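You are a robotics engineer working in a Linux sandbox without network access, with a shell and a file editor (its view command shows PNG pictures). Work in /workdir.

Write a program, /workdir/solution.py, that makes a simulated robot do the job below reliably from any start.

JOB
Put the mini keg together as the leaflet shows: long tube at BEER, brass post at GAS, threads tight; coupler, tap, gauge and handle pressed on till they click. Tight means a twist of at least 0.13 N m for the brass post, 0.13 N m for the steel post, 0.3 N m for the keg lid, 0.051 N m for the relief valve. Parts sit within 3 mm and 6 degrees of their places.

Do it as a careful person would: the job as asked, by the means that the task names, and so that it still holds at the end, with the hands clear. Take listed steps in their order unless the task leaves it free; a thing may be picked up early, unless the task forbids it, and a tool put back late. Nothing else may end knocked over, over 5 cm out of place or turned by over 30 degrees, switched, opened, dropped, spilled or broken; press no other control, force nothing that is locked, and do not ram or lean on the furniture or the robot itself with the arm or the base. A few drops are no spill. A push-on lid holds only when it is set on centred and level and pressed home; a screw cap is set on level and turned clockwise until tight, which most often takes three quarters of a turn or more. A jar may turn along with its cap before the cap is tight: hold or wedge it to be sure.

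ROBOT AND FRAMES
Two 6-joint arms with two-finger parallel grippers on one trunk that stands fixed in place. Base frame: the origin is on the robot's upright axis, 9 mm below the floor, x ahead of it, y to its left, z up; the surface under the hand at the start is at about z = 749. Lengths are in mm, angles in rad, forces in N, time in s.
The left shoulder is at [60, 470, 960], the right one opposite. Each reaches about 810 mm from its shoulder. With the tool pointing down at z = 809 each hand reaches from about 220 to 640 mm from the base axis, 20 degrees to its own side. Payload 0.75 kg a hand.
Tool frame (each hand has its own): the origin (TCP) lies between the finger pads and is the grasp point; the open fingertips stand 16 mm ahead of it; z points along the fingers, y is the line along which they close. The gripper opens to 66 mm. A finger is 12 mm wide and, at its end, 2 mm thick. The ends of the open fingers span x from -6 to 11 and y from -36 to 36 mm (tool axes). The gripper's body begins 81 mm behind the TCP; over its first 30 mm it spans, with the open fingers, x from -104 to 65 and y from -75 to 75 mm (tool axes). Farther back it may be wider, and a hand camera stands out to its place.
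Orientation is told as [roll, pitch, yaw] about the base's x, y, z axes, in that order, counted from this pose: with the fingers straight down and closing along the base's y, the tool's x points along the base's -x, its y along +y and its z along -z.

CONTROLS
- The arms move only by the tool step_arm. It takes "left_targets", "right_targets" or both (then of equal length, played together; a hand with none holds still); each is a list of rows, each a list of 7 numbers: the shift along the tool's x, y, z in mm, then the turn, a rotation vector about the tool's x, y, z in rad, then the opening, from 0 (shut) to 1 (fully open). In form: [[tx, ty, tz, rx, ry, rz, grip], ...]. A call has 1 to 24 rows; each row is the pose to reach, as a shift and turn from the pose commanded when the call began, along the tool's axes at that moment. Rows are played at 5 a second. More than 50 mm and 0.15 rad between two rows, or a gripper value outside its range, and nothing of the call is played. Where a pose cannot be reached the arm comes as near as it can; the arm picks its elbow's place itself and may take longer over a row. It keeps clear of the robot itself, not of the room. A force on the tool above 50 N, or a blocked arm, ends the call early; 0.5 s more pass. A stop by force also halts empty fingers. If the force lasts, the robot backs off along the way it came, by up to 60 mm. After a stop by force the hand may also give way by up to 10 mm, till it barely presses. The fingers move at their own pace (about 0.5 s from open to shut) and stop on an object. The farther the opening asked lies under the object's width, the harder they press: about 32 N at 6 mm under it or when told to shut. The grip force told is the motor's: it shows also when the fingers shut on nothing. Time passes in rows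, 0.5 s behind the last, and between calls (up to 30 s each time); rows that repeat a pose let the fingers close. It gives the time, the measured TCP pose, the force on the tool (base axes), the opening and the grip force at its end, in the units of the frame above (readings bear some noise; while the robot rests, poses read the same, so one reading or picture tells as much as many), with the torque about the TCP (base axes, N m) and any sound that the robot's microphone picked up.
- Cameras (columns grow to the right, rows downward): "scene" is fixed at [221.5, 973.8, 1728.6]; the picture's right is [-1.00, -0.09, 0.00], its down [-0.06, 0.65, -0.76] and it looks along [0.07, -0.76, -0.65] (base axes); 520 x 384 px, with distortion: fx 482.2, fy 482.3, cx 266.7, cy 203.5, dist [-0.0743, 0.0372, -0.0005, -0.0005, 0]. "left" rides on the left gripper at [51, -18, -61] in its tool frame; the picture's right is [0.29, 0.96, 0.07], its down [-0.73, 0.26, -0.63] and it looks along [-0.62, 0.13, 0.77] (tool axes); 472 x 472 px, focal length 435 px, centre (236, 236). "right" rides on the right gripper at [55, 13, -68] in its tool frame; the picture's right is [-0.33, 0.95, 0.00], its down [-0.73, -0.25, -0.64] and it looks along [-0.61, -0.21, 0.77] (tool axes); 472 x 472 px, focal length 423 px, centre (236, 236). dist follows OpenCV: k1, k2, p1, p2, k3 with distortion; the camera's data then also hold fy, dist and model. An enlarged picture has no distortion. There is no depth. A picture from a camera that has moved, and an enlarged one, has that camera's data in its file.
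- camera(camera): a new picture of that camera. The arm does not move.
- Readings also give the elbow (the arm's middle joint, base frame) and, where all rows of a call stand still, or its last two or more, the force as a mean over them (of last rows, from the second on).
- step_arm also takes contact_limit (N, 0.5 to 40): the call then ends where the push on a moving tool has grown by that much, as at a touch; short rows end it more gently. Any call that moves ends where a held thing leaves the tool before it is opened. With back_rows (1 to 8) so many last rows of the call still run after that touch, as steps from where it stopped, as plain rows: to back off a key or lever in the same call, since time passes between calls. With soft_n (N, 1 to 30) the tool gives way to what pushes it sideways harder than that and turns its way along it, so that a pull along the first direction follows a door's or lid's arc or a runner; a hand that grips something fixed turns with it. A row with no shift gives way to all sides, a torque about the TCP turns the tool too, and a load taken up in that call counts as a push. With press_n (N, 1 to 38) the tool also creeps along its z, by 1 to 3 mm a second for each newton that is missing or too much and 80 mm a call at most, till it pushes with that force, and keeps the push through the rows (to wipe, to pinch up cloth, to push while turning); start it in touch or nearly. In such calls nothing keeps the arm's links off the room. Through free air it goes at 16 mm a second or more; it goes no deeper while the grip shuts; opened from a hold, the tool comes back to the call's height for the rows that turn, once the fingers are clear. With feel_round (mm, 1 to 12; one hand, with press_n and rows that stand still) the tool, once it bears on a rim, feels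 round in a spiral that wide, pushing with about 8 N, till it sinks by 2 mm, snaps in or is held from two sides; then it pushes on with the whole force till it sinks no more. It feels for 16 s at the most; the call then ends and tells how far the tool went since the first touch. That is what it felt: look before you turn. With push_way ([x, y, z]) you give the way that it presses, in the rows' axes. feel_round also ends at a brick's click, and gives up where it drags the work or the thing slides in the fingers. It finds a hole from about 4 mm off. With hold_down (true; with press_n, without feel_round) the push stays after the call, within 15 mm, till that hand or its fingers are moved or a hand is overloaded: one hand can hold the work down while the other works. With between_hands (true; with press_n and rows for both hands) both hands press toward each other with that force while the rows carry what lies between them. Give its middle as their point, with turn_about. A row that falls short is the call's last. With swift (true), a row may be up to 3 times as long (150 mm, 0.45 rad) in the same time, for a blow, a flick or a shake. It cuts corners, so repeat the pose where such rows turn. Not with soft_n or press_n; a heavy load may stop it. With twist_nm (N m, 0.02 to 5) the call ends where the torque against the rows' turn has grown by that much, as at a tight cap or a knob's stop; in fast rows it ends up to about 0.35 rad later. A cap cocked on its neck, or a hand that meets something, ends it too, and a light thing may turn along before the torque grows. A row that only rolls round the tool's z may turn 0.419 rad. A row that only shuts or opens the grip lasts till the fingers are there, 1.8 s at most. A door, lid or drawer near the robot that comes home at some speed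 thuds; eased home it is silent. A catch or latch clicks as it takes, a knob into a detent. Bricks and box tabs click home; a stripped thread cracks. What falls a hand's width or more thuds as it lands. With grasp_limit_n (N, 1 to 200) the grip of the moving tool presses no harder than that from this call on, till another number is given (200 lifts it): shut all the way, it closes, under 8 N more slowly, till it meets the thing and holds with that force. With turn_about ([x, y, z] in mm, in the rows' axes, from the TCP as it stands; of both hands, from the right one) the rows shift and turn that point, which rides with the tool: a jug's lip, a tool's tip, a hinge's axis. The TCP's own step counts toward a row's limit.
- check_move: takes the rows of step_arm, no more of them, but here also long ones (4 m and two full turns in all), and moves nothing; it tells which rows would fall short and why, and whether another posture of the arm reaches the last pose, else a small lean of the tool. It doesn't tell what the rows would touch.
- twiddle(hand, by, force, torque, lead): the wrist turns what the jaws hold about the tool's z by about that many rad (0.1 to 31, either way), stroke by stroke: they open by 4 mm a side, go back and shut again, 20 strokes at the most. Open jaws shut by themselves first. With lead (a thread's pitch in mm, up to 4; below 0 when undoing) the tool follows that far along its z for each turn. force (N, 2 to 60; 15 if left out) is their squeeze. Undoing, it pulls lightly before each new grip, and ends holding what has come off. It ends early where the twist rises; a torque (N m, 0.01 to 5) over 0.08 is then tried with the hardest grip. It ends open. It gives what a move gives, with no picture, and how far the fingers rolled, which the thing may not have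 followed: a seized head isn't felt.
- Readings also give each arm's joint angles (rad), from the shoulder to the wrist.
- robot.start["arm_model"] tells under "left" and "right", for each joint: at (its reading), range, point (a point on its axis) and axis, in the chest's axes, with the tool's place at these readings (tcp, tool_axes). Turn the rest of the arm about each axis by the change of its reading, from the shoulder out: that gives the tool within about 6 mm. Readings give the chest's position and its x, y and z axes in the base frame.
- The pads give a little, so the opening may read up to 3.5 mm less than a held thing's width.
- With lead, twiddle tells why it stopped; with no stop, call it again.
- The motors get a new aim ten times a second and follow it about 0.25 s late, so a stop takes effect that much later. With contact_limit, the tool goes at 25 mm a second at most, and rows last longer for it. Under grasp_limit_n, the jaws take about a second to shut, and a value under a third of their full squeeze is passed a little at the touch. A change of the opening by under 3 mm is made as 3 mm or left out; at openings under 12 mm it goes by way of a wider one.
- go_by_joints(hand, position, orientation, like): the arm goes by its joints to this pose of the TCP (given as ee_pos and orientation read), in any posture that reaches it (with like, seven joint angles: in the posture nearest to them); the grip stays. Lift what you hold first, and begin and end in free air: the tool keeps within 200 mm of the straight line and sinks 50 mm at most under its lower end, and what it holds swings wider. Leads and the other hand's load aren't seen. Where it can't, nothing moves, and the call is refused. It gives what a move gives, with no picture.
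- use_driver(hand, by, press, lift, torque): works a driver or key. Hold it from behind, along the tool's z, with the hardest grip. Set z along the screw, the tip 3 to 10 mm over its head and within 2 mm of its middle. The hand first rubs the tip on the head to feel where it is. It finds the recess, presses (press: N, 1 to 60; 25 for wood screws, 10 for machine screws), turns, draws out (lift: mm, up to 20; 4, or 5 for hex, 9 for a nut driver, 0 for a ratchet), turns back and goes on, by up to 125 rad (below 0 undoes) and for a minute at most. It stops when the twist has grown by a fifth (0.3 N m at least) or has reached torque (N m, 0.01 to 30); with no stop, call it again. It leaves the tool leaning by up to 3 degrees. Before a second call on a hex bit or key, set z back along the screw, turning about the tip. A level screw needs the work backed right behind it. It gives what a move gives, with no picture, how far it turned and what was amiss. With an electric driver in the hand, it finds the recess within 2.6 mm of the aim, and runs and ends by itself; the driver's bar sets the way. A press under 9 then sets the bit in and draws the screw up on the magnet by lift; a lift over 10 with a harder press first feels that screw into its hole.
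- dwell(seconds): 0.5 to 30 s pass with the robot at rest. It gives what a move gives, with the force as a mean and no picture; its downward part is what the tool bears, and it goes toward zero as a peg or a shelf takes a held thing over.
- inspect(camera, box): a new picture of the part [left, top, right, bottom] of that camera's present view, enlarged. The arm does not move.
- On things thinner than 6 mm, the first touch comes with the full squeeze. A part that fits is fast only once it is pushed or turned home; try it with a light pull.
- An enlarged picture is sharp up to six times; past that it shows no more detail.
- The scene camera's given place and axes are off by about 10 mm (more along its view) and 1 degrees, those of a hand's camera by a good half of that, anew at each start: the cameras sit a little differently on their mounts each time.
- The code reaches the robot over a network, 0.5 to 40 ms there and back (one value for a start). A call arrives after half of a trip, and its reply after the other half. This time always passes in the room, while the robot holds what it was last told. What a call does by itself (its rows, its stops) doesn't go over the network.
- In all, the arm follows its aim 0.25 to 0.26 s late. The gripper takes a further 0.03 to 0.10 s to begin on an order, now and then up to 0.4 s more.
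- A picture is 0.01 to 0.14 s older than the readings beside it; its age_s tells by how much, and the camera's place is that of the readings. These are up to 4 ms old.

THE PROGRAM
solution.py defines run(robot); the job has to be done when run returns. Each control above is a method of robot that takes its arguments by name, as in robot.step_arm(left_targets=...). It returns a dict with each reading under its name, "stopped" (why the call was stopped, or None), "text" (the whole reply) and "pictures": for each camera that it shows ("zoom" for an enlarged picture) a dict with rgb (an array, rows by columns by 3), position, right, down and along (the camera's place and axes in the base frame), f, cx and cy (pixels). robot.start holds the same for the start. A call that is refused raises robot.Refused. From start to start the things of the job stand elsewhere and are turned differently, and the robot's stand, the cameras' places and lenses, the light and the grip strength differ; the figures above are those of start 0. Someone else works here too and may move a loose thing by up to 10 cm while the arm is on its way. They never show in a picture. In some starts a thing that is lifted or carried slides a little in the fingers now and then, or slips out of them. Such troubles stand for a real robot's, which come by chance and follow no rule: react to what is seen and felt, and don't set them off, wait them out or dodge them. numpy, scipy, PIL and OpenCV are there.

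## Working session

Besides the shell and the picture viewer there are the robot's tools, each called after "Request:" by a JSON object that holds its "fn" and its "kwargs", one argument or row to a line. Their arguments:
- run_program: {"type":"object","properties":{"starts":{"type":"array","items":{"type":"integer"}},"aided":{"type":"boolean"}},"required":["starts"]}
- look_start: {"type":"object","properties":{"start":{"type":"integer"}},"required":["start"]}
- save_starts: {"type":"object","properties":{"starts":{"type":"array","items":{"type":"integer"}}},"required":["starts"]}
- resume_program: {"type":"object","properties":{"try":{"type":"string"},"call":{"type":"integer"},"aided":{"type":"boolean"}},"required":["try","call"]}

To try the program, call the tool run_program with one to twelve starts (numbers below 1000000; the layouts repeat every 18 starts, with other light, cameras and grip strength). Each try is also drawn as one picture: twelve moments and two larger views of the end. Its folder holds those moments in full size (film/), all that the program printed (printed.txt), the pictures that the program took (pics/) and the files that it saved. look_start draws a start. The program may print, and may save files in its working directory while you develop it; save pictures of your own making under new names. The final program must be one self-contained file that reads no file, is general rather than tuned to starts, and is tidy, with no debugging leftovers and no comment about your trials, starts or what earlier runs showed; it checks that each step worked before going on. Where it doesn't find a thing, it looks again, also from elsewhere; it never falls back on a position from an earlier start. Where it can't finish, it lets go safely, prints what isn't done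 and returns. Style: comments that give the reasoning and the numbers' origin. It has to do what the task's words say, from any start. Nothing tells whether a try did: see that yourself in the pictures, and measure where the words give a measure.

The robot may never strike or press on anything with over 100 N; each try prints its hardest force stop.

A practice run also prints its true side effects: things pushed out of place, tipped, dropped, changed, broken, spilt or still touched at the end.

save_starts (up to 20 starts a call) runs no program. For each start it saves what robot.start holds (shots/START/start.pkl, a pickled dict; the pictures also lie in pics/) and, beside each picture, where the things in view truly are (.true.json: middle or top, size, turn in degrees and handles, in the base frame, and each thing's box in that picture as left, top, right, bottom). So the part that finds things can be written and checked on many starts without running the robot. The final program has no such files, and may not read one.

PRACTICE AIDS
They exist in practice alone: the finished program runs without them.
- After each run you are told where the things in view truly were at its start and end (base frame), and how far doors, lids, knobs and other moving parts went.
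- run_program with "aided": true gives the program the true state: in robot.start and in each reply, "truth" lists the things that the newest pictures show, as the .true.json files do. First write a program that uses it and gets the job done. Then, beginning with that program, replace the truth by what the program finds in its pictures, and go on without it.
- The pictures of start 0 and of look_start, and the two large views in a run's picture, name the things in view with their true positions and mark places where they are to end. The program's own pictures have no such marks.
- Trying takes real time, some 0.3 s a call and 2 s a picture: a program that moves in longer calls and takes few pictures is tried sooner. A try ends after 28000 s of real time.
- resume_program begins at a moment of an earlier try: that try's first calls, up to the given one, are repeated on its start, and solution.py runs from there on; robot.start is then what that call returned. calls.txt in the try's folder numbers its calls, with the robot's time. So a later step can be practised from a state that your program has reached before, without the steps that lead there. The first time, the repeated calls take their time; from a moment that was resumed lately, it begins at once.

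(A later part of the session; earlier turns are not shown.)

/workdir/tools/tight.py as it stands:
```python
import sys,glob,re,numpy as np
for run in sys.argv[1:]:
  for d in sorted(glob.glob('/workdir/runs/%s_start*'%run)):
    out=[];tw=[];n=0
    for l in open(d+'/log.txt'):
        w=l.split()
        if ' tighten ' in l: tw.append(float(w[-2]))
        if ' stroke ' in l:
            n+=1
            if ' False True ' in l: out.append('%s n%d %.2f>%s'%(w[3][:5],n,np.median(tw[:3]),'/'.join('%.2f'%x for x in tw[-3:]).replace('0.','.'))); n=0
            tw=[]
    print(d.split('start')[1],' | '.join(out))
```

```bash
cd /workdir && cat src/45* && cat src/25*
```

```text
# ---------------------------------------------------------------------------
# Driving one arm.
# ---------------------------------------------------------------------------
STIFFNESS = np.array([70, 300, 300, 12, 45, 10])  # N m a radian, from the torques read against the joints' lags
# How far the readings trail the commands, fitted to free moves: each joint's sag for a metre of lever that elbow, wrist
# and tool have about it, and its friction, which grows by a share of that sag.
SAG = np.array([(0, 0, 0), (25, 23, 17), (0, 11, 10), (0, 0, 41), (0, 0, 20), (0, 0, 0)]) * 1e-3
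FRICTION, LOAD_FRICTION = np.array([2.6, 8.2, 6.5, 2.3, 3.2, 2.7]) * 1e-3, np.array([0, 0.5, 0.15, 0.1, 0.5, 0])
SCATTER = np.array([1.3, 4, 4, 4, 4, 4]) * 1e-3  # of the joints, after like moves


def camera_pose(data):
    u, _, v = np.linalg.svd(np.array([data["right"], data["down"], data["along"]], float).T)
    return pose(u @ v, data["position"])


def legs(postures):
    """The stretches between postures. A straight wrist can't tell its two rolls apart, so it passes that alone."""
    points = [postures[0]]
    for start, end in zip(postures, postures[1:]):
        if start[4] * end[4] < 0:
            straight = start + (end - start) * start[4] / (start[4] - end[4])
            points += [straight + np.eye(6)[4] * np.sign(joints[4]) * STRAIGHT_WRIST for joints in (start, end)]
        points.append(end)
    return list(zip(points, points[1:]))


class Arm:
    """One arm with its gripper and camera.

    The robot reads and commands poses of an ideal arm (self.ideal); the calibrated
    chain (self.chain) tells where the tool truly is. Joint readings link the two.
    """

    def __init__(self, robot, side, room):
        self.robot, self.side, self.room = robot, side, room
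        self.sign = 1 if side == "left" else -1
        self.signs = np.array([-self.sign, 1, 1, -self.sign, 1, -self.sign])  # the left arm counts its rolls the other way
        self.shoulder = np.array([60.0, 470.0 * self.sign, 960.0])
        self.ideal = self.chain = Chain(self.shoulder)
        self.held = None
        self.engaged = False  # whether the fingers are round or on something
        self.balked = False  # whether its last journey was cut short
        self.way = np.zeros(6)  # the direction in which each joint was last driven
        self.lead = np.zeros(6)
        self.read(robot.start)
        self.command = self.joints - self.lag(self.joints, self.way)
        self.opening = self.width
        self.lens = robot.camera(camera=side)["pictures"][side]
        self.mount = self.given_mount = inv(self.tool) @ camera_pose(self.lens)
        room.arms.append(self)

    def read(self, reply):
        side = self.side
        T = pose(Rotation.from_euler("xyz", reply[side + "_orientation"]).as_matrix() @ DOWN, reply[side + "_ee_pos"])
        coarse = np.delete(reply[side + "_joint angles"], 2) * self.signs  # the pose is read more finely than these
        self.joints = self.ideal.nearest(T, coarse) if abs(coarse[4]) > 0.05 else coarse
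        self.force, self.torque = np.array(reply[side + "_contact_force"]), np.array(reply[side + "_torque"])
        self.width, self.reply = reply[side + "_grip_width"], reply
        if self.held:
            self.held.T = self.tool @ self.held.in_hand
        if self.room.at_work and "snap" in str(reply.get("heard")):
            self.room.at_work.clicked = True

    @property
    def eye(self):
        return apply(self.tool, self.mount[:3, 3])

    @property
    def tool(self):
        return self.chain.tool(self.joints)

    def lag(self, joints, way):
        """Reading less command, for joints that were driven that way."""
        elbow, wrist, T = self.ideal.links(joints + 1e-3 * np.eye(7, 6))
        heights = np.c_[elbow[:, 2], wrist[:, 2], T[:, 2, 3]]
        sag = ((heights[6] - heights[:6]) * SAG).sum(1)
        return sag - way * (FRICTION + LOAD_FRICTION * np.abs(sag))

    def call(self, control, **arguments):
        try:
            self.read(control(**arguments))
        except self.robot.Refused as refusal:
            raise Trouble(f"the {self.side} arm was refused a move: {refusal}") from None
        return self.reply

    def step(self, poses, **options):
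        """One call of step_arm through poses of the ideal arm."""
        back = inv(self.ideal.tool(self.command))
        rows = [[*(back @ T)[:3, 3], *rotvec(back @ T), min(self.opening / WIDEST, 1.0)] for T in poses]
        return self.call(self.robot.step_arm, **{self.side + "_targets": np.array(rows).tolist()}, **options)

    def follow(self, path, rest=0, **options):
        """Drive through the postures, leading each joint by its friction. Gives why it stopped early, or None."""
        commands, last = [self.command], self.joints
        for joints in path:
            moving = np.abs(joints - last) > 5e-4
            self.way = np.where(moving, np.sign(joints - last), self.way)
            last = np.where(moving, joints, last)
            goal = np.where(last != self.joints, last - self.lag(last, self.way), self.command)
            # A row may span 50 mm and 0.15 rad; the joints are also kept slow.
            size = difference(self.ideal.tool(goal), self.ideal.tool(commands[-1]))
            count = int(max(norm(size[:3]) / 46, norm(size[3:]) / 0.14, np.abs(goal - commands[-1]).max() / 0.2)) + 1
            commands += list(np.linspace(commands[-1], goal, count + 1)[1:])
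        commands = commands[1:] + commands[-1:] * rest
        start = self.joints
        for first in range(0, len(commands), 24):
            batch = np.array(commands[first:first + 24])
            stopped = self.step(self.ideal.tool(batch), **options)["stopped"]
            self.command = batch[-1]
            if stopped or np.abs(self.joints - self.command).max() > 0.15:
                self.forget_command()
                return stopped or "the arm did not follow"
        # Rows count from the robot's last command, which is never told: keep its estimate in step.
        self.command = self.command + 0.5 * (last != start) * (self.joints - last)
        return None

    def forget_command(self):
        """After a stop the robot commands the pose that it measures."""
        self.way, self.command = np.zeros(6), self.joints

    def drive(self, path, rest=0):
        stopped = self.follow(path, rest)
        if stopped:
            raise Trouble(f"the {self.side} arm was stopped: {stopped}")

    def line(self, T, step=12.0, rest=0):
        """Go straight toward the pose T, as far as the joints allow."""
        path = self.chain.line(self.joints, T, step)
        smooth = np.abs(np.diff(path, axis=0, prepend=[self.joints])).max(1) < 1.0
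        self.drive(path[np.minimum.accumulate(smooth & (leeway(path) > -0.1))], rest)

    def hop(self, command):
        """Go to a near command by the joints. That ends within 0.3 mm of the same place each time; rows scatter by 1 mm."""
        T = self.ideal.tool(command)
        self.call(self.robot.go_by_joints, hand=self.side, position=T[:3, 3].tolist(),
                  orientation=Rotation.from_matrix(T[:3, :3] @ DOWN).as_euler("xyz").tolist(),
                  like=np.insert(command * self.signs, 2, 0).tolist())
        self.command = command
        if self.reply["stopped"]:
            self.forget_command()
            raise Trouble(f"the {self.side} arm was stopped: {self.reply['stopped']}")

    def reach(self, T, near=None):
        """The posture for a pose that is like the present posture, or like the one given."""
        near = self.joints if near is None else near
        joints = self.chain.nearest(T, near)
        if leeway(joints) < -0.06 or np.abs(joints - near)[:5].max() > 1.5:
            raise Trouble(f"the {self.side} arm does not reach the work")
        return joints

    def aim(self, T, point, onward, tolerance, tries=5):
        """Come to the pose T so that a point of the tool is exact, ready to glide on in the direction onward.

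        Every joint takes a run-up from the side it will come from, so its friction
        lags it alike each time, and the miss of one try corrects the next.
        """
        goal = self.reach(T)
        behind = self.chain.nearest(shifted(T, -3 * onward), goal)
        self.way = np.where(goal >= behind, 1, -1)
        self.lead = self.lag(goal, self.way)
        run_up = behind - self.way * 0.007 + self.lead - self.lag(goal, -self.way)
        for attempt in range(tries):
            self.hop(run_up - self.lead)
            self.hop(goal - self.lead)
            miss = apply(self.tool, point) - apply(T, point)
            log("   aim", miss)
            if norm(miss - 0.6 * (miss @ onward) * onward) < tolerance:
                break
            if norm(miss) > 15:
                raise Trouble(f"something is in the {self.side} arm's way")
            self.lead = self.lead + np.clip(self.joints - goal, -0.02, 0.02) * (0.6 if attempt else 1.0)

    def glide(self, T):
        """Go on to a near pose with the lead that the last aim found."""
        self.hop(self.reach(T) - self.lead)

    def haul(self, T):
        """Go to a near pose in any direction."""
        goal = self.reach(T)
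        self.reverse(np.where(np.abs(goal - self.joints) > SCATTER, np.sign(goal - self.joints), self.way))
        self.hop(goal - self.lead)

    def reverse(self, way):
        """Change the lead for joints that are now to be driven another way."""
        self.lead = self.lead + self.lag(self.joints, way) - self.lag(self.joints, self.way)
        self.way = way

    def levers(self, joints, point):
        """Each joint's torque (N m) for a newton that a point of the tool presses down with."""
        heights = carried(np.r_[point, 0][None], self.chain.tool(joints + 1e-3 * np.eye(7, 6)))[:, 0, 2]
        return heights[6] - heights[:6]

    def bear(self, T, point, force):
        """Press straight down with a point of the tool, keeping the pose T but for its height.

        The joints are springs, so each is commanded on by its share of the load. A command that just lies
        deeper would load them unevenly, and tilt the tool and shove the keg.
        """
        goal = self.reach(shifted(T, EZ * (apply(self.tool, point) - apply(T, point))))
        levers = self.levers(goal, point)
        self.reverse(np.where(np.abs(levers) > 0.03, np.sign(levers), self.way))
        give = (self.joints - goal) * [0, 0, 0, 1, 1, 0]
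        self.lead = self.lead + 0.5 * (give - np.clip(give, -0.008, 0.008))
        self.hop(goal - self.lead + force * levers / STIFFNESS)

    def relax(self):
        """Command the place where the arm is, so that it neither creeps on nor springs when it lets go."""
        self.way = np.zeros(6)
        self.lead = self.lag(self.joints, self.way)
        with contextlib.suppress(Trouble):  # a stop relaxes it just as well
            self.hop(self.joints - self.lead)

    def roll(self, angle, step, **options):
        """Turn the last joint alone. Gives why it stopped early, or None."""
        count = int(abs(angle) / step) + 1
        commands = np.linspace(self.command, self.command + np.eye(6)[5] * angle, count + 1)[np.r_[1:count + 1, count]]
        for first in range(0, len(commands), 24):
            batch = commands[first:first + 24]
            if self.step(self.ideal.tool(batch), **options)["stopped"]:
                self.forget_command()
                break
            self.command = batch[-1]
        return self.reply["stopped"]

    def grip(self, opening, **options):
        self.opening = opening
        return self.step([self.ideal.tool(self.command)] * 2, **options)

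    def balls(self, joints, opening=None, load=None):
        """Balls that cover gripper, load and arm in the postures."""
        elbow, wrist, T = self.chain.links(np.atleast_2d(joints))
        local = GRIPPER + GRIPPER_SPREAD * np.reshape(max(self.width, self.opening) if opening is None else opening, (-1, 1, 1))
        if load is not None:
            local = np.vstack([local[0], load])
        links = np.stack([elbow + (end - elbow) * share for end in (wrist, self.shoulder) for share in np.arange(0, 1, 0.17)], 1)
        return np.concatenate([carried(local, T), np.concatenate([links, np.full(links.shape[:2] + (1,), 40)], -1)], 1)

    def clearance(self, joints, ignore=(), opening=None, load=None, enough=60.0):
        """For each posture, how far the arm is from the room and from the other arm."""
        balls = self.balls(joints, opening, load)
        gaps = self.room.clearance(balls, ignore, enough)
        for other in self.room.arms:
            if other is not self and other not in ignore:
                theirs = other.balls(other.joints)[0]
                near = balls[:, :, 1] * other.sign > (theirs[:, 1] * other.sign).min() - 110 - enough
                apart = np.full(near.shape, np.inf)
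                apart[near] = (cdist(balls[near][:, :3], theirs[:, :3]) - theirs[:, 3]).min(1) - balls[near][:, 3]
                gaps = np.minimum(gaps, apart.min(1) - 30)  # the robot refuses to bring its arms much nearer than that
        return gaps

    def sweep(self, start, end):
        """Postures evenly spaced in the joints, a row apart."""
        tools = self.chain.tool(np.linspace(start, end, 9))
        shift = norm(np.diff(tools[:, :3, 3], axis=0)).max() * 8
        turn = np.linalg.norm(np.diff(tools[:, :3, :3], axis=0), axis=(1, 2)).max() * 8 / np.sqrt(2)
        return np.linspace(start, end, int(max(shift / 40, turn / 0.13, np.abs(end - start).max() / 0.18)) + 2)[1:]

    def route(self, goal, margin=35.0):
        """The legs of a free way to a posture: straight in the joints if it can be, else by way of postures higher up."""
        load = carried(self.held.balls, self.held.in_hand) if self.held else None
        ends = np.array([self.joints, goal])
        end_places, end_gaps = self.chain.tool(ends)[:, :3, 3], self.clearance(ends, load=load)

        def free(start, end):
            path = self.sweep(start, end)
            path = np.linspace(start, end, 2 * len(path) + 1)
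            if outreach(path).min() < min(0.2, outreach(ends).min() - 0.01):
                return False
            # Near an end that is itself close to something, the margin grows with the distance from that end.
            away = norm(self.chain.tool(path)[:, None, :3, 3] - end_places)
            return np.all(self.clearance(path, load=load) >= np.minimum((end_gaps - 2 + 0.2 * away).min(1), margin))

        chance = self.room.chance
        for attempt in np.roll(np.arange(300), -60 * self.balked):
            vias = ends + chance.normal(0, 0.004 * attempt ** 0.8, (2, 6)) * [1, 1, 1, 2, 2, 2]
            vias[:, 1] -= chance.uniform(0.5, 1) * min(0.07 + 0.03 * attempt, 0.8) / (1 + 3 * (attempt % 3 == 0))  # this lifts the hand
            way = legs([ends[0], *vias, goal] if attempt else ends)
            sound = leeway(vias).min() > 0 and np.abs(vias[:, 4]).min() > STRAIGHT_WRIST
            if (sound or not attempt) and all(free(*leg) for leg in way):
                return way
        raise NoWay(f"the {self.side} arm has no free way")

    def travel(self, goal, rest=2):
        way, path, self.balked = self.route(goal), [], True
        for start, end in way:
            if start[4] * end[4] < 0:
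                self.drive(path)
                self.hop(self.command + end - start)
                path = []
            else:
                path += list(self.sweep(start, end))
        self.drive(path, rest)
        self.balked = False

    def faces(self, point):
        """Whether a point lies in the camera's view, or just beside it."""
        local = apply(inv(self.tool @ self.mount), point)
        return np.abs(local[:2]).max() * self.lens["f"] < 1.2 * local[2] * self.lens["cx"]

    def look(self, point=None, span=0.0):
        """A picture, enlarged so as to show span mm round the point."""
        camera = self.tool @ self.mount
        full = self.lens["rgb"].shape[0]
        corner, size = np.zeros(2), full
        if point is not None:
            local = apply(inv(camera), point)
            depth = max(local[2], 20.0)
            size = int(np.clip(span * self.lens["f"] / depth, full / 6, full))
            middle = local[:2] / depth * self.lens["f"] + [self.lens["cx"], self.lens["cy"]]
            corner = np.clip(middle - size / 2, 0, full - size)
        corner = corner.astype(int)
        reply = self.robot.inspect(camera=self.side, box=np.r_[corner, corner + size].tolist())
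        picture = Picture(reply["pictures"]["zoom"], camera)
        cover_fingers(picture, self.room.arms)
        return picture


def cover_fingers(picture, arms, holder=None):
    """Mark the fingers as unseen. Of the holder's, only one that stands in front of what it holds."""
    picture.free[:], picture.cache = 1, {}
    for arm in arms:
        for side, finger in zip((1, -1), fingers(arm.width)):
            corners = apply(arm.tool, np.vstack([finger[:4], finger[:4] + 1.4 * (finger[4:] - finger[:4])]))
            behind = arm is holder and side * apply(inv(arm.tool), picture.eye)[1] < arm.width / 2
            if not behind and apply(inv(picture.camera), corners)[:, 2].min() > 1:
                picture.cover(corners)
# ---------------------------------------------------------------------------
# The parts, measured in close-up pictures of the smallest kit. All parts of a
# kit share one scale, which the calibration finds. A part's origin is the middle
# of the end that goes on first, and its z points up once it is fitted. Barb,
# spout and dial point along -y. The keg's origin is the middle of its top face,
# and its x points from GAS to BEER.
# ---------------------------------------------------------------------------
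PORT, KEG_HEIGHT, KEG_RADIUS, NECK_HEIGHT, NECK_RADIUS = 62.8, 143.6, 91.9, 16.87, 22.69


def rod(start, end, radius, rim, colour):
    way = np.subtract(end, start)
    rows = [(radius, 0, 0, colour), (radius, norm(way), rim, colour), (0, norm(way), 0, colour)]
    return Solid(rows, pose(swing(EZ, unit(way)), start))


def port_shape(x, colour):
    return Solid([(17.57, 0, 1, colour), (12.83, 0, 0.4, "steel"), (12.83, 1.7, 0, "steel"), (12.33, 2.2, 0.4, "steel"),
                  (6.85, 2.2, 0, "steel"), (6.85, 10.28, 0, "steel"), (5.95, 11.18, 0.3, "steel"),
                  (4.24, 11.18, 1, "hole"), (4.24, 0, 0, "hole")], at(x, 0, 0))


def tube_shape(length):
    return [Solid([(0, 0, 0, "steel"), (3.79, 0, 0.5, "steel"), (3.79, length - 1.93, 0, "steel"),
                   (6.485, length - 1.93, 0.5, "steel"), (6.485, length, 1, "steel"), (3.4, length, 0.6, "hole"),
                   (3.4, length - 9, 0, "hole")])]


def post_shape(metal):
    return [Solid([(7.47, 0, 0, metal), (10.5, 0, 0.7, metal), (10.5, 13.24, 0.7, metal), (9.14, 13.24, 0, metal)], sides=6),
            Solid([(7.47, 8, 0, "hole"), (7.47, 0, 1, metal), (9.14, 0, 0, metal), (9.14, 13.24, 0.3, metal),
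                   (9.14, 23.14, 1, "black"), (9.14, 24.86, 1, metal), (9.14, 30.38, 0, metal), (7.87, 31.55, 0.3, metal),
                   (4.18, 31.55, 0.7, "hole"), (4.18, 27, 0, "hole")])]


def socket_body(colour):
    return Solid([(10.78, 15, 0, "hole"), (10.78, 0, 1, colour), (15.1, 0, 0.7, colour), (15.1, 11.48, 0.5, colour),
                  (13.23, 11.48, 0, colour), (13.23, 18.78, 0.3, colour), (13.23, 40.18, 0.3, colour),
                  (10.46, 43.09, 0.3, colour), (3.75, 43.09, 0.3, "steel"), (3.75, 53, 0, "steel"),
                  (3.15, 53.64, 0.4, "steel"), (0, 53.64, 0, "steel")])


SHAPES = {
    "keg": [Solid([(0, -KEG_HEIGHT, 0, "black"), (90.4, -KEG_HEIGHT, 0, "black"), (KEG_RADIUS, -142.1, 0, "black"),
                   (KEG_RADIUS, -122.6, 0, "black"), (90.26, -121.6, 0.5, "steel")]
                  + [(80.81 + 9.45 * np.cos(a), 9.45 * (np.sin(a) - 1), 0, "steel") for a in np.linspace(0, np.pi / 2, 6)]
                  + [(22.69, 0, 0, "steel"), (22.69, 15.97, 0, "steel"), (21.93, 16.87, 0.4, "steel"),
                     (19.72, 16.87, 1, "hole"), (19.72, 0, 0, "hole")]),
            port_shape(-PORT, "yellow"), port_shape(PORT, "black")],
    "short tube": tube_shape(44.89),
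    "long tube": tube_shape(143.2),
    "poppet": [Solid([(0, 0, 0, "steel"), (1.3, 0, 0, "steel"), (2.3, 1, 0.3, "steel"), (2.3, 5.55, 0, "steel"),
                      (4.7, 5.55, 0, "steel"), (5.25, 6.1, 0.3, "steel"), (5.25, 8.05, 0.3, "steel"), (5.2, 19.45, 1, "red"),
                      (5.2, 21.39, 0.2, "red"), (3.6, 23.1, 0, "red"), (2.9, 23.1, 1, "steel"), (2, 25.87, 0.4, "steel"),
                      (0, 25.87, 0, "steel")])],
    "brass post": post_shape("brass"),
    "steel post": post_shape("steel"),
    "seal": [Solid([(23.72, 0.3, 0, "red"), (24, 0, 0, "red"), (27.45, 0, 0, "red"), (27.75, 0.3, 0, "red"),
                    (27.75, 4.45, 0, "red"), (27.45, 4.75, 0.3, "red"), (24, 4.75, 0.3, "red"), (23.72, 4.45, 0, "red"),
                    (23.72, 0.3, 0, "red"), (24, 0, 0, "red")])],
    "lid": [Solid([(23, 0, 0, "steel"), (27.8, 0, 0.5, "steel"), (27.8, 14.79, 1, "steel"), (26.2, 17.02, 1, "steel"),
                   (3.78, 17.02, 0, "steel"), (3.78, 23.2, 0, "steel"), (3.1, 23.95, 0.3, "steel"), (0, 23.95, 0, "steel")])],
    "valve": [Solid([(4.2, 6, 0, "hole"), (4.2, 0, 1, "blue"), (8.95, 0, 0.7, "blue"), (9.03, 8.3, 0.2, "blue"),
                     (9.03, 16.01, 0.5, "blue"), (5.62, 19.98, 0.5, "blue"), (1.68, 19.98, 0.7, "steel"),
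                     (1.68, 24.92, 0.4, "steel"), (0, 24.92, 0, "steel")])],
    "coupler": [socket_body("grey"), rod((0, -12, 31.46), (0, -28.64, 31.46), 4.35, 0.5, "steel")],
    "tap": [socket_body("black"), rod((0, -12, 32.63), (0, -36.78, 32.63), 3.82, 0, "steel"),
            rod((0, -36.78, 32.63), (0, -44.23, 18.09), 3.82, 0.5, "steel")],
    "gauge": [Solid([(4.4, 8, 0, "hole"), (4.4, 0, 1, "brass"), (8.19, 0, 0.7, "brass"), (8.19, 11.06, 0.7, "brass"),
                     (5.82, 11.06, 0, "brass"), (5.82, 16, 0, "brass")]),
              Solid([(0, -8.57, 0, "black"), (17.21, -8.57, 0.4, "black"), (19.1, -6.68, 0.4, "black"),
                     (19.1, 8.57, 1, "white"), (0, 8.57, 0, "white")], pose(rx(np.pi / 2), (0, 0, 34.54)))],
    "handle": [Solid([(4.2, 8, 0, "hole"), (4.2, 0, 1, "steel"), (8.15, 0, 0.7, "steel"), (8.15, 11.03, 1, "wood"),
                      (11.5, 55.51, 0, "wood"), (10.49, 60.23, 0.2, "wood"), (6.84, 62.93, 0.2, "wood"),
                      (0, 62.93, 0, "wood")])],
    "rack": [box(199.7, 57, 28.5)],
    "board": [box(209.1, 66.6, 9.5), box(65, 4.7, 17, -66, 10.5), box(65, 4.7, 17, -66, -10.5),
              rod((10, 0, 9.5), (10, 0, 19), 3.8, 1, "wood"), rod((76, 0, 9.5), (76, 0, 19), 3.8, 1, "wood")],
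}
SLOTS = (-78, -26, 26, 78)  # the rack's holes
RACKED = {"short tube": 4, "long tube": 4, "poppet": 23}  # how high over the table these stand in them

# How a part can rest: its axis' tilt from upright and its spin about that axis, in degrees.
RESTS = {
    "short tube": [(0, 0), (86.4, 0), (180, 0)], "long tube": [(0, 0), (88.9, 0)], "poppet": [(0, 0), (90, 0)],
    "brass post": [(0, 0), (90, 0), (180, 0)], "steel post": [(0, 0), (90, 0), (180, 0)], "lid": [(0, 0)],
    "seal": [(tilt, 0) for tilt in range(0, 50, 12)],  # when it falls, it may lean on something
    "valve": [(0, 0), (90, 0)], "coupler": [(0, 0), (93.4, 20), (93.4, 160)], "tap": [(0, 0), (93.8, 14), (93.8, 166)],
    "gauge": [(0, 0), (90, 90), (90, -90)], "handle": [(0, 0), (86.4, 0)],
}
# Where the fingers may pinch a part: the height on its axis, the width there, and what speaks against it. The short
# tube's flange, the posts' hexagon and the gauge's rim and stem hold less steadily than the rest.
POST_PINCHES = [(23.5, 18.3, 0), (7, 21, 1), (7, 23.8, 1)]
SOCKET_PINCHES = [(34, 26.45, 0), (26, 26.45, 0), (19.5, 26.45, 0), (7, 30.2, 0)]
PINCHES = {
    "short tube": [(27, 7.58, 0), (30, 7.58, 0), (34, 7.58, 0), (32, 11.6, 3)], "long tube": [(122, 7.58, 0)],
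    "poppet": [(17, 10.5, 0)], "brass post": POST_PINCHES, "steel post": POST_PINCHES,
    "seal": [(6.9, 4.5, 0), (7.6, 4.5, 2)], "lid": [(9, 55.6, 0)], "valve": [(11, 18.05, 0)], "coupler": SOCKET_PINCHES, "tap": SOCKET_PINCHES,
    "gauge": [(34.5, 17.14, 0), (34.5, 38.2, 0.3), (7.5, 16.4, 1)], "handle": [(35, 20.3, 0)],
}
SEAL_WALL = 25.6  # the soft seal stays round only if it is pinched by its wall, this far from its axis
# How the seal may come to sit on the neck: how far off its axis, how high, and how tilted (rad), by the shapes of both.
SEAL_SITS = [(0, 0, 0), (0, 9, 0), (3, 17, 0), (1, 6, 0.22), (1, 9, 0.27), (3, 9.5, 0.37), (8, 11, 0.45), (15, 11.5, 0.47),
             (25, 12, 0.5)]
POINTED = ("coupler", "tap", "gauge")  # the parts whose spin shows in the leaflet's view from above
TOPPLY = ("long tube", "poppet")  # these do not stand by themselves

# The leaflet's steps. Each seat has its x on the keg and three heights of the part's origin over the keg's top: where
# it first meets its seat, where the fingers let it go, and where it ends once it has dropped, been screwed or clicked.
Seat = collections.namedtuple("Seat", "name x entry loose home")
SEATS = [Seat("long tube", PORT, 11.2, -99, -130.1), Seat("short tube", -PORT, 11.2, -5, -31.8),
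         Seat("poppet", -PORT, 13.1, 7.5, 7.5), Seat("poppet", PORT, 13.1, 7.5, 7.5),
         Seat("brass post", -PORT, 33.5, 6.6, 2.3), Seat("steel post", PORT, 33.5, 6.6, 2.3),
         Seat("seal", 0, 19.5, 17.5, 0), Seat("lid", 0, 16.9, 9.5, 4.4), Seat("valve", 0, 28.4, 26.2, 21.4),
         Seat("coupler", -PORT, 34, 17.1, 16.3), Seat("tap", PORT, 34, 17.1, 16.3),
         Seat("gauge", -PORT, 70, 60, 59.4), Seat("handle", PORT, 70, 60, 59.4)]
# Threads: the twist that the job asks for (N m), the fingertips' height on the part, and the squeeze (N) for running it down.
THREADS = {"brass post": (0.13, 18, 10), "steel post": (0.13, 18, 10), "lid": (0.3, 6, 9), "valve": (0.051, 5, 7)}
# Push fits: the height of the face that the fingertips press on, and how far they are open there, to clear a stud.
PUSHES = {"coupler": (43.09, 13), "tap": (43.09, 13), "gauge": (53.64, 4), "handle": (62.93, 3)}
```

```bash
cd /workdir && cat src/65* src/70* src/75*
```

```text
# ---------------------------------------------------------------------------
# Picking up, carrying and putting down.
# ---------------------------------------------------------------------------
def approach(arm, tool, joints, opening, back=BACK_OFF):
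    """Come to the back-off pose of a grasp."""
    park(other_arm(arm))
    arm.opening = opening
    arm.travel(arm.chain.nearest(tool @ at(0, 0, -back), joints))


def close_in(arm, tool, tolerance=0.8):
    """Go in along the fingers, making sure of the aim before they pass the part."""
    arm.engaged = True
    arm.aim(tool @ at(0, 0, -18), PINCH, tool[:3, 2], tolerance)
    for _ in range(3):  # a stretched arm takes a while to settle
        arm.glide(tool)
        miss = apply(arm.tool, PINCH) - apply(tool, PINCH)
        log("   in", miss)
        if miss @ tool[:3, 2] > -0.8:
            break
    if norm(miss) > 6:
        raise Trouble(f"something is in the {arm.side} fingers' way")
    arm.relax()


def squeeze(arm, width, name, force=200):
    """Shut the fingers on something of that width."""
    before = arm.tool
    arm.grip(0, grasp_limit_n=force)
    log("squeeze", name, arm.width, width, difference(arm.tool, before)[:3])
    if not max(width - 5, 0.8) < arm.width < width + 3.5:
        raise Trouble(f"the fingers missed the {name}")


def let_go(arm, back=BACK_OFF):
    """Open the fingers and draw them back."""
    width, part = arm.width, arm.held
    arm.relax()
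    plays = [12] if arm.opening < width - 2 else []
    if part:
        part.in_hand = arm.held = None
        # A quick release flicks a light part, so the fingers ease off first. But the seal must be free before it can tip.
        plays = [20] if part.name == "seal" else [-2, 2.5, 12]
    for play in plays:
        if width + play > arm.opening:
            arm.grip(min(width + play, WIDEST))
    arm.engaged = False
    arm.line(arm.tool @ at(0, 0, -back), 8, 1)


def pick_up(room, part, move):
    arm = move.arm
    approach(arm, part.T @ move.grasp, move.postures[0], move.opening)
    # It may have been moved meanwhile.
    picture = arm.look(apply(part.T @ move.grasp, PINCH), 100)
    fit = locate([picture], part.shape, part.T, 5, spread([1, 1, 0.3], [0.01, 0.01, 0.03]), room.solids(part.centre, [part]))
    log("relook", fit.score, fit.count, difference(fit.T, part.T))
    if fit.score < 0.28 or norm(apply(fit.T, part.middle) - part.centre) > 4:
        raise Trouble(f"the {part.name} is no longer where it was")
    part.T = fit.T
    close_in(arm, part.T @ move.grasp)
    squeeze(arm, move.width, part.name, 10 if part.name == "seal" else 200)
    part.in_hand, arm.held = inv(arm.tool) @ part.T, part
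    part.in_hand[1, 3] -= apply(part.in_hand @ move.grasp, PINCH)[1]  # the fingers centre it
    arm.line(shifted(arm.tool, EZ * LIFT), 8)
    arm.engaged = False


def lower(arm, tool, point, beyond):
    """Glide down to a pose, keeping a point of the tool on its line, and on by up to beyond till something holds it up."""
    goal, correction, wanted, forces = apply(tool, point), np.zeros(3), np.inf, [arm.force[2]]
    for count in range(30):
        miss = apply(arm.tool, point) - goal
        # Sticking joints alone can hold the arm back by several mm, but they don't read as an upward force.
        behind, push = miss[2] - wanted, arm.force[2] - np.median(forces)
        if miss[2] < 0.5 - beyond or behind > (0.5 if push > 4.5 else 3 if push > 2 else 5 if miss[2] < 1.5 else 10):
            break
        forces.append(arm.force[2])
        if count and norm(miss[:2]) > 0.5:
            correction = np.clip(correction - 0.7 * miss * [1, 1, 0], -2, 2)
        wanted = min(wanted, miss[2]) - np.clip(min(miss[2], wanted), 2, 2 if behind > 2.5 else 5 if count < 5 else 20)
        arm.haul(shifted(tool, correction + EZ * wanted))
        log("   lower", apply(arm.tool, point) - goal, wanted, arm.force)
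    return apply(arm.tool, point)[2] - goal[2]


def fit_in_hand(room, arm, pictures):
    """Measure how the part sits in the fingers, where it may have slid or swung about the pinch."""
    part, pinch = arm.held, apply(arm.tool, PINCH)
    others = room.solids(part.place, [part])
    for picture in pictures:
        cover_fingers(picture, room.arms, arm)
    best = Fit(part.T)
    soft = part.name == "seal"  # it also droops from the pinched place, by up to 0.2 rad
    prior = spread([2, 0.7, 2], 0.1 if soft else [0.03, 0.06, 0.03], arm.tool[:3, :3])
    for reach, swung in [(3, 0)] + [(3 if soft else 10, swung) for swung in (0, 0.2, -0.2, 0.4, -0.4, 0.6, -0.6, 0.8, -0.8)]:
        for droop in (0, 0.08, -0.08, 0.16, -0.16, 0.24, -0.24) if soft else [0]:
            T = turned_about(part.T, rot(arm.tool[:3, :2] @ [droop, swung]), pinch)
            pivot = lever(pinch - T[:3, 3])
            fit = locate(pictures, part.shape, T, reach, pivot.T @ prior @ pivot, others)
            fit.score *= ramp(colour_match(pictures, part, fit.T, others), -0.1, 0.5)
            if fit.score > best.score + 0.03:
                best = fit
        if best.score > (0.4 if soft else 0.5):
            break
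    log("  in hand", best.score, best.count, colour_match(pictures, part, best.T, others), difference(best.T, part.T), apply(inv(room.keg.T), best.T[:3, 3]) / room.scale)
    if best.score < 0.2:
        raise Lost(f"the {part.name} is not seen in the fingers")
    part.T, part.in_hand = best.T, inv(arm.tool) @ best.T


def keg_views(room, watcher, point, span):
    """Two close pictures of a point on the keg, both set right by the keg itself.

    The first is the watcher's. So is the second, from another side, if the other hand's camera is turned away.
    """
    keg = room.keg

    def wide_and_near(arm):
        return arm.look((point + keg.place) / 2, 230), arm.look(point, span)

    pairs, second = [wide_and_near(watcher)], other_arm(watcher)
    if not second.faces(point):
        with contextlib.suppress(Trouble):
            watch(watcher, point, 0.4, [keg, room.at_work], (watcher.eye - point) * [1, 1, 0])
            second = watcher
        log("  second view")
    pairs.append(wide_and_near(second))
    wide, near = zip(*pairs)
    if not (refit_keg(room, wide) or refit_keg(room, wide[:1])):
        raise Trouble("the keg is no longer where it was")
    for pair in pairs:
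        # What is left of a camera's error shifts keg and part alike, so the keg tells it.
        own = fit_outline(pair, keg.shape, keg.T, spread(0.5, 0.002), room.solids(keg.place, [keg]), (5, 3, 2, 1.3, 1))
        for picture in pair if own.score > 0.5 else ():
            picture.camera = keg.T @ inv(own.T) @ picture.camera
    return near


def put_down(room, part, move):
    arm = move.arm
    arm.travel(arm.chain.nearest(shifted(move.target, EZ * 30) @ inv(part.in_hand), move.postures[1]))
    pictures = [arm.look(part.centre, part.length + 50)]
    if abs(move.target[2, 2]) > 0.9:  # to be stood up it has to be upright, which one camera tells poorly
        with contextlib.suppress(Trouble):
            watch(other_arm(arm), part.centre, 0.5, [part], pictures[0].eye - part.centre)
            pictures.append(other_arm(arm).look(part.centre, part.length + 50))
    with contextlib.suppress(Lost):  # then it is put down by feel
        fit_in_hand(room, arm, pictures)
    tool = workable(arm, move.target, 10)
    arm.engaged = True
    arm.aim(shifted(tool, EZ * 8), PINCH, -EZ, 2.0)
    lower(arm, tool, PINCH, 3)
    let_go(arm)


def workable(arm, target, rise):
    """The tool pose that brings the held part to the target, if the hand still fits there."""
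    tool = target @ inv(arm.held.in_hand)
    joints = np.array([arm.reach(shifted(tool, EZ * height)) for height in (0, rise)])
    if arm.clearance(joints, [other_arm(arm)], opening_for(arm.width - 2)).min() < -1:
        raise Trouble(f"the {arm.held.name} has slid too far in the fingers")
    return tool


def bring(room, part, goals, rise):
    """Get the part into a hand that can take it to one of the goals. Gives that last move."""
    for _ in range(6):
        if part.in_hand is None and not (part in room.things and (part.perched or examine(room, part))):
            find_keg(room)
            survey(room)
            if not (part in room.things and examine(room, part)):
                raise Trouble(f"the {part.name} is not found")
        part.perched = False
        move = Move(room, part, goals(), rise)
        if part.in_hand is None:
            part.shunned.append((move.arm, move.grasp))
            pick_up(room, part, move)
            part.shunned.pop()
        if move.final:
            return move
        put_down(room, part, move)
    raise Trouble(f"the {part.name} gets no nearer to its place")


def set_aside(room, part, keep_off=None):
    put_down(room, part, bring(room, part, lambda: table_poses(part, free_spots(room, part, 6, keep_off)), LIFT))


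def drag(room, thing, pinches, target):
    """Slide and turn an upright thing toward the target, as far as one grasp allows."""
    way = difference(target, thing.T)
    count = int(max(norm(way[:3]) / 15, abs(way[5]) / 0.2)) + 1
    stations = [nudged(thing.T, way * share) for share in np.arange(1, count + 1) / count]
    grasps, widths = map(np.array, zip(*pinches))
    options, heavy = [], thing is room.keg
    riders = room.fitted if heavy else []
    for arm in room.arms:
        costs, postures = reach_costs(arm, thing.T @ grasps, opening_for(widths), 0, [] if heavy else [thing], 30)
        costs += 2 + 2 * grasps[:, 2, 2]  # from above, a turn is the wrist's alone
        for index in np.flatnonzero(np.isfinite(costs)):
            path = np.vstack([postures[index], arm.chain.solutions(stations @ grasps[index])[:, int(postures[index, 4] < 0)]])
            fine = (leeway(path[1:]) > 0.1) & (np.abs(path[1:, 4]) > 0.4) & (np.abs(np.diff(path, axis=0)).max(1) < 0.6)
            steps = np.minimum.accumulate(fine).sum()
            # Pulled across the line of the pads, the keg swings about that line and tips instead of sliding.
            across = norm(np.cross(arm.chain.tool(path[:steps + 1])[:, :3, 1], unit(way[:3]))).max() * heavy
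            options.append((costs[index] + 6 * (1 - steps / count) + 12 * across ** 4, steps, arm, index, path))
    for _, steps, arm, index, path in sorted(options, key=lambda option: option[0]):
        if steps and arm.clearance(path[:steps + 1], [thing, *riders, other_arm(arm)], opening_for(widths[index])).min() > 2:
            break
    else:
        raise Trouble(f"no grasp moves the {thing.name}")
    log("drag", thing.name, arm.side, way, steps, count, "tilt", np.arccos(-grasps[index][2, 2]))
    approach(arm, thing.T @ grasps[index], path[0], opening_for(widths[index]), 30)
    if not refit_keg(room, [arm.look()], 3):
        raise Trouble("the keg is no longer where it was")
    close_in(arm, thing.T @ grasps[index])
    squeeze(arm, widths[index], thing.name, 200 if heavy else 12)
    start, lean, rise = arm.tool, np.zeros(2), 0.0
    for station in stations[:steps]:
        # The keg is heavier than the payload, so it stays on the table. A pull upward eases it along,
        # and the wrist leans against its tipping.
        tool = station @ inv(thing.T) @ start
        arm.haul(nudged(tool, heavy * np.r_[0, 0, rise + 8, -lean, 0]))
        log("   haul", difference(arm.tool, tool), arm.force, arm.torque)
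        miss = difference(arm.tool, tool)
        lean, rise = np.clip(lean + miss[3:5], -0.08, 0.08), np.clip(miss[2], 0, 5)
        if miss[2] > 10:  # it is tipping all the same: set it back on its foot
            arm.haul(shifted(arm.tool, -miss[2] * (EZ + unit(way[:3]) * KEG_HEIGHT / KEG_RADIUS)))
            break
    arm.relax()
    moved = arm.tool @ inv(start) @ thing.T
    let_go(arm, 30)
    return pose(rz(heading(moved[:3, 0])), np.r_[moved[:2, 3], thing.place[2]])
# ---------------------------------------------------------------------------
# Setting a part on its seat, guided by both hand cameras.
# ---------------------------------------------------------------------------
Sitting = collections.namedtuple("Sitting", "off height tilt spin")


def sitting(room, seat, T):
    """How far a part's axis is off the mouth of its seat, how high the part is (as in SEATS), and how it is turned."""
    local = inv(room.seat_pose(seat, seat.entry)) @ T
    place, axis = local[:3, 3], local[:3, 2]
    return Sitting(norm(np.cross(place, axis)), seat.entry + place[2] / room.scale, angle_between(axis, EZ), heading(local[:3, 0]))


def fit_seal(room, part, pictures):
    """The best fit of the seal round the neck, be it flat, cocked or hanging over the rim. Its colour tells which."""
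    others = room.solids(room.keg.place, [part])
    starts = [room.seat_pose(part.seat, height) @ pose(rz(angle)) @ pose(ry(tilt), EX * off * room.scale)
              for off, height, tilt in SEAL_SITS for angle in (SPINS[::2] if off else [0])]
    starts.sort(key=lambda T: -colour_match(pictures, part, T, others))
    fits = [refine(pictures, part.shape, T, spread(3, [0.08, 0.08, 0.3]), others) for T in starts[:8]]
    for fit in fits:
        fit.score *= ramp(colour_match(pictures, part, fit.T, others), 0, 0.75)
    best = max(fits, key=lambda fit: fit.score)
    log("  on seat", part.name, best.score, best.count, colour_match(pictures, part, best.T, others), np.array(sitting(room, part.seat, best.T)))
    return best


def fit_on_seat(room, part, pictures):
    """The best fit of a part anywhere between the mouth of its seat and home."""
    if part.name == "seal":
        return fit_seal(room, part, pictures)
    seat, best = part.seat, Fit(part.T)
    others = room.solids(room.seat_pose(seat, seat.entry)[:3, 3], [part])
    upright = pose(rz(sitting(room, seat, part.T).spin))
    lean = 0.01 if "tube" in part.name else 0.05
    for height in np.arange(seat.home, seat.entry + 2, 9):
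        T = room.seat_pose(seat, height) @ upright
        pivot = lever(T[:3, 2] * part.length * ("tube" in part.name))  # of a tube, only the top shows
        fit = locate(pictures, part.shape, T, 6, pivot.T @ spread([1, 1, 4], [lean, lean, 0.3]) @ pivot, others)
        # The rim of an empty port looks like the flange of a tube 2 mm below its home.
        if fit.score > best.score and fit.count > 15 and sitting(room, seat, fit.T).height > seat.home - 1.2:
            best = fit
        if best.score > 0.55:
            break
    log("  on seat", part.name, best.score, best.count, colour_match(pictures, part, best.T, others), np.array(sitting(room, seat, best.T)))
    return best


def unseated(room, part, how):
    """Count a part as loose again, to be picked up from where it was just seen. Gives the trouble to raise."""
    room.fitted.remove(part)
    part.done, part.perched = False, part in room.things
    return Trouble(f"the {part.name} {how}")


def seated(room, part, fit):
    """Whether the fit shows the part sitting so that it can be fastened."""
    sits = sitting(room, part.seat, fit.T)
    centred = sits.off < 13 if part.name == "seal" else sits.off < 3 and sits.tilt < 0.12
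    return fit.score > 0.28 and sits.height < part.seat.loose + 2.5 and centred


def check_seat(room, part):
    """Measure how a fitted part sits, from above with the nearer arm and from the side with the other.

    One that is gone or sits wrongly, also at a second look from elsewhere, is loose again.
    """
    middle = room.seat_pose(part.seat, max(part.seat.home + part.middle[2] / room.scale, 13))[:3, 3]
    near, far = arms_near(room, middle)
    beside, fits = None, []
    for _ in range(2):
        for arm in sorted(room.arms, key=lambda arm: norm(arm.eye - middle)):
            watch(arm, middle, 0.9 if arm is near else 0.4, [room.keg, part], beside)
            beside = (arm.eye - middle) * [1, 1, 0]
        fits.append(fit_on_seat(room, part, keg_views(room, far, middle, 110)))
        if seated(room, part, fits[-1]):
            part.T = fits[-1].T
            return sitting(room, part.seat, part.T)
        beside = rz(0.8) @ beside
    best = max(fits, key=lambda fit: fit.score)
    part.T = best.T
    if best.score < 0.28:
        room.forget(part)
    raise unseated(room, part, "does not sit on its seat")


def check_poppet(room, post, pictures):
    """The last chance to see that the poppet still stands, before the post covers it."""
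    poppet = next(part for part in room.fitted if part.seat[:2] == ("poppet", post.seat.x))
    if not seated(room, poppet, fit_on_seat(room, poppet, pictures)):
        room.forget(poppet)
        raise unseated(room, poppet, "is not seen on its tube")


def drop_seal(room, arm):
    """Lower the seal's far side beside the neck, and draw the pinched side just past the rim.

    It has to fall from there: a finger that went down inside it would drag it up again.
    """
    tool = shifted(arm.tool, -4.5 * EZ)
    arm.glide(tool)
    rim = apply(room.keg.T, EZ * NECK_HEIGHT * room.scale)
    pad = min((apply(tool, finger[:2]) - rim for finger in fingers(arm.width)), key=lambda edge: norm(edge.mean(0)[:2]))
    out = pad.mean(0) * [1, 1, 0]
    pull = min(NECK_RADIUS * room.scale + 1 - norm(out), 2)  # drawn farther, it springs back over the rim
    arm.aim(shifted(tool, unit(out) * pull + EZ * (1.1 - pad[:, 2].min())), PINCH, -EZ, 0.35)


def set_on(room, part):
    seat, keg = part.seat, room.keg
    depth = (seat.entry - seat.loose) * room.scale
    slack = 10 if "tube" in seat.name else min(2.5, seat.entry - seat.loose)  # how far it may drop when it is let go
    play = 0.7 if "tube" in seat.name else 1.0 if seat.name == "seal" else 0.45  # how far off its seat's axis it goes on
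    turns = wrap(SPINS) if part.name in POINTED else [0]  # one that goes on turned is set right afterwards

    def goals():
        return [(room.seat_pose(seat, seat.loose) @ pose(rz(turn)), 0.3 * abs(turn) + 0.5 * (abs(turn) > 0.1)) for turn in turns]

    move = bring(room, part, goals, depth + 18)
    arm, watcher = move.arm, other_arm(move.arm)
    target, sits = inv(keg.T) @ move.target, None
    if seat.name == "seal":  # its far side goes over the neck first
        target = target @ pose(rot(0.1 * unit(np.cross(apply(move.grasp, PINCH), EZ))))
    for attempt in range(14):
        tool, origin = keg.T @ target @ inv(part.in_hand), part.in_hand[:3, 3]
        mouth = room.seat_pose(seat, seat.entry)[:3, 3]
        if sits and sits.height < seat.entry + 0.5:  # it is held up on the way in
            arm.line(shifted(arm.tool, EZ * ((seat.entry - sits.height) * room.scale + 12)), 6, 1)
        elif not sits or norm(difference(tool, arm.tool)[3:]) > 0.12:  # it is not there yet, or has swung in the fingers
            park(watcher)
            arm.travel(arm.reach(shifted(tool, EZ * (depth + 18)), move.postures[1]))
            watch(watcher, mouth + 5 * EZ, 0.4, [part, keg], (arm.eye - mouth) * [1, 1, 0])
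        elif sits.off > play + 0.07 * attempt or sits.height > seat.entry + 6:
            arm.aim(shifted(workable(arm, keg.T @ target, depth), EZ * (depth + 3)), origin, -EZ, 0.4)
        elif seat.name == "seal":
            drop_seal(room, arm)
            break
        else:
            for _ in range(4):  # where it meets a rim, it is lifted a little and tried again: the hand's scatter searches
                short = lower(arm, tool, origin, 1 if seat.name in THREADS or seat.name == "poppet" else 0)
                if short < slack:
                    break
                arm.haul(shifted(tool, EZ * (short + 8)))
        pictures = keg_views(room, watcher, mouth + 10 * EZ, 70 + 2 * part.shape[0].r.max())
        fit_in_hand(room, arm, pictures)
        sits = sitting(room, seat, part.T)
        log("  sits", np.array(sits))
        if "post" in part.name and sits.height > seat.entry:
            check_poppet(room, part, pictures)
        if sits.height < seat.loose + slack and sits.off < max(slack, 2.5) and sits.tilt < 0.25 and seat.name != "seal":
            break
    else:
        raise Trouble(f"the {part.name} does not go on")
    room.fitted.append(part)
    let_go(arm)
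# ---------------------------------------------------------------------------
# Bringing the keg within reach. A hand that points straight down, as it must
# for screwing, gets 550 mm from its shoulder at the height of the keg's top.
# ---------------------------------------------------------------------------
UPRIGHT_REACH = 550.0


def on_table(room, thing):
    return thing in room.holders or thing in room.things and thing in room.loose and not thing.perched and (
        thing.centre[2] < room.keg.place[2] - 40)


def stand_costs(room, poses):
    """How awkward the keg is to work on in each of the poses; infinite where it can't be."""
    seats = carried(np.c_[np.outer([0, -PORT, PORT], EX) * room.scale, np.zeros(3)], poses)[..., None, :2]
    away = norm(seats - [arm.shoulder[:2] for arm in room.arms])
    near, far = away.min(-1), away.max((-1, -2))  # the nearer arm screws, but either may bring the part
    costs = ((np.maximum(near - [500, 480, 480], 0) / 50) ** 2).sum(-1) + (np.maximum(far - 590, 0) / 60) ** 2
    for part in room.loose:
        if part.cramped and on_table(room, part):
            costs += (np.maximum(KEG_RADIUS * room.scale + 130 - norm(poses[..., :2, 3] - part.centre[:2]), 0) / 20) ** 2
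    return np.where((near.max(-1) < UPRIGHT_REACH) & (far < 780), costs, np.inf)


def off_track(points, start, ends):
    """How far each of the points is from the straight tracks between a start and each of the ends, seen from above."""
    ways, points = (ends - start)[..., None, :2], (points - start)[:, :2]
    shares = np.clip((points * ways).sum(-1) / np.maximum((ways ** 2).sum(-1), 1e-9), 0, 1)
    return norm(points - shares[..., None] * ways)


def keg_stand(room, stuck):
    """The best pose for the keg, and the loose parts that are in its way there. The stuck ones can't be moved."""
    keg, radius = room.keg, KEG_RADIUS * room.scale
    places = np.array(list(itertools.product(np.arange(290, 500, 10), np.arange(-250, 251, 10), keg.place[2:])))
    places = places[on_grid(distance_to(~room.top), places) > radius - 5]
    poses = np.array([at(*place) for place in places])[:, None] @ turns_about_z(SPINS) @ pose(keg.T[:3, :3])
    costs = stand_costs(room, poses) + norm(places - keg.place)[:, None] / 150 + 0.5 * np.abs(wrap(SPINS))
    blocking = {}
    for thing in room.things:
        if on_table(room, thing):
            corners = thing.shape[0].corners[:4] if thing in room.holders else None
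            points = apply(thing.T, thing.balls[:, :3] if corners is None else np.vstack(np.linspace(corners, np.roll(corners, 1, 0), 12)))
            # A hand needs 50 mm beside the keg; what is already near its start may stay so while it moves off.
            passed = off_track(points, keg.place, places).min(1) < min(radius + 15, norm((points - keg.place)[:, :2]).min() - 1)
            blocking[thing] = passed | (cdist(places[:, :2], points[:, :2]).min(1) < radius + (50 if corners is None else 25))
            costs[blocking[thing]] += 100 if thing in stuck or thing in room.holders else 1.2
    best = np.unravel_index(costs.argmin(), costs.shape)
    log("stand", poses[best][:3, 3], wrap(SPINS[best[1]]), costs[best], stand_costs(room, keg.T), [thing.name for thing, blocks in blocking.items() if blocks[best[0]]])
    if costs[best] > 100:
        raise Trouble("there is no room for the keg within reach")
    return poses[best], [thing for thing, blocks in blocking.items() if blocks[best[0]]], costs[best]


def place_keg(room):
    """Slide the keg to a good place, by its neck, unless it stands nearly as well."""
    keg, stuck, searched = room.keg, [], False
    for _ in range(14):
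        target, in_way, cost = keg_stand(room, stuck)
        settled = room.fitted and not any(part.cramped for part in room.loose)  # then a move risks more than it gains
        if stand_costs(room, keg.T) < cost + (10 if settled else 1.0):
            return
        if any(part not in room.things for part in room.loose) and not searched:  # it might lie in the way
            survey(room)
            searched = True
            continue
        if in_way:
            try:
                set_aside(room, in_way[0], lambda spots: off_track(spots, keg.place, target[:3, 3]) - KEG_RADIUS * room.scale)
            except Unreachable:
                stuck.append(in_way[0])
            continue
        height, width = (14, 55.6) if any(part.name == "lid" for part in room.fitted) else (11, 45.4)
        pinches = [(pinch_pose(height * room.scale, *turns), width * room.scale)
                   for turns in itertools.product(SPINS, np.radians(np.arange(0, 61, 10)), (0, np.pi))]
        room.move_keg(drag(room, keg, pinches, target))
        find_keg(room)
    raise Trouble("the keg does not come within reach")
```

```bash
cd /workdir && ls runs/047_start51/ && cat runs/047_start51/printed.txt | head -30 && python3 tools/tight.py 047 | head -70
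```

```text
calls.pkl
calls.txt
ck_cal.pkl
ck_found.pkl
ck_keg.pkl
ck_p0.pkl
ck_p1.pkl
ck_p10.pkl
ck_p11.pkl
ck_p12.pkl
ck_p2.pkl
ck_p3.pkl
ck_p4.pkl
ck_p5.pkl
ck_p6.pkl
ck_p7.pkl
ck_p8.pkl
ck_p9.pkl
film
film.png
log.txt
pics
printed.txt
solution.py
DONE
calls 1649 clock 2349.6 cpu 290 wall 2930
49 brass n5 0.15>.23/.27/.26 | steel n5 0.13>.23/.28/.24 | lid n5 0.18>.23/.39/.81 | valve n4 0.07>.08/.17/.33
50 brass n5 0.12>.12/.17/.32 | steel n5 0.13>.10/.17/.30 | lid n5 0.24>.23/.21/.54 | valve n5 0.11>.12/.09/.26
51 brass n6 0.10>.00/.02/.04 | steel n6 0.07>.21/.28/.25 | lid n5 0.22>.40/.46/.46 | valve n4 0.10>.10/.11/.16
52 brass n5 0.10>.11/.18/.35 | steel n5 0.07>.10/.22/.37 | lid n5 0.25>.36/.43/.80 | valve n5 0.07>.06/.18/.39
53 brass n4 0.27>.23/.28/.27 | steel n4 0.13>.23/.25/.26 | lid n5 0.19>.20/.43/.74 | valve n4 0.03>.01/.15/.21
54 brass n6 0.13>.24/.21/.24 | steel n5 0.29>.20/.38 | lid n5 0.21>.31/.32/.50 | valve n5 0.07>.08/.14/.29
55 brass n4 0.20>.16/.23/.43 | steel n4 0.16>.22/.22/.40 | lid n5 0.22>.40/.38/.56 | valve n5 0.04>.12/.16/.29
56 brass n5 0.18>.19/.21/.27 | steel n4 0.08>.12/.11/.32 | lid n5 0.17>.41/.39/.66 | valve n5 0.06>.09/.09/.25
57 brass n5 0.13>.17/.19/.37 | steel n5 0.16>.19/.24/.27 | lid n4 0.21>.44/.44/.69 | valve n5 0.07>.06/.10/.20
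58 brass n4 0.12>.14/.09/.34 | steel n4 0.24>.14/.24/.39 | lid n5 0.30>.39/.36/.62 | valve n5 0.05>.08/.13/.21
59 brass n5 0.13>.23/.26/.25 | steel n5 0.15>.20/.25/.25 | lid n5 0.24>.30/.26/.55 | valve n5 0.07>.11/.15/.25
60 brass n5 0.16>.21/.27/.30 | steel n4 0.20>.24/.22/.27 | lid n5 0.27>.40/.44/.62 | valve n5 0.13>.04/.22
```

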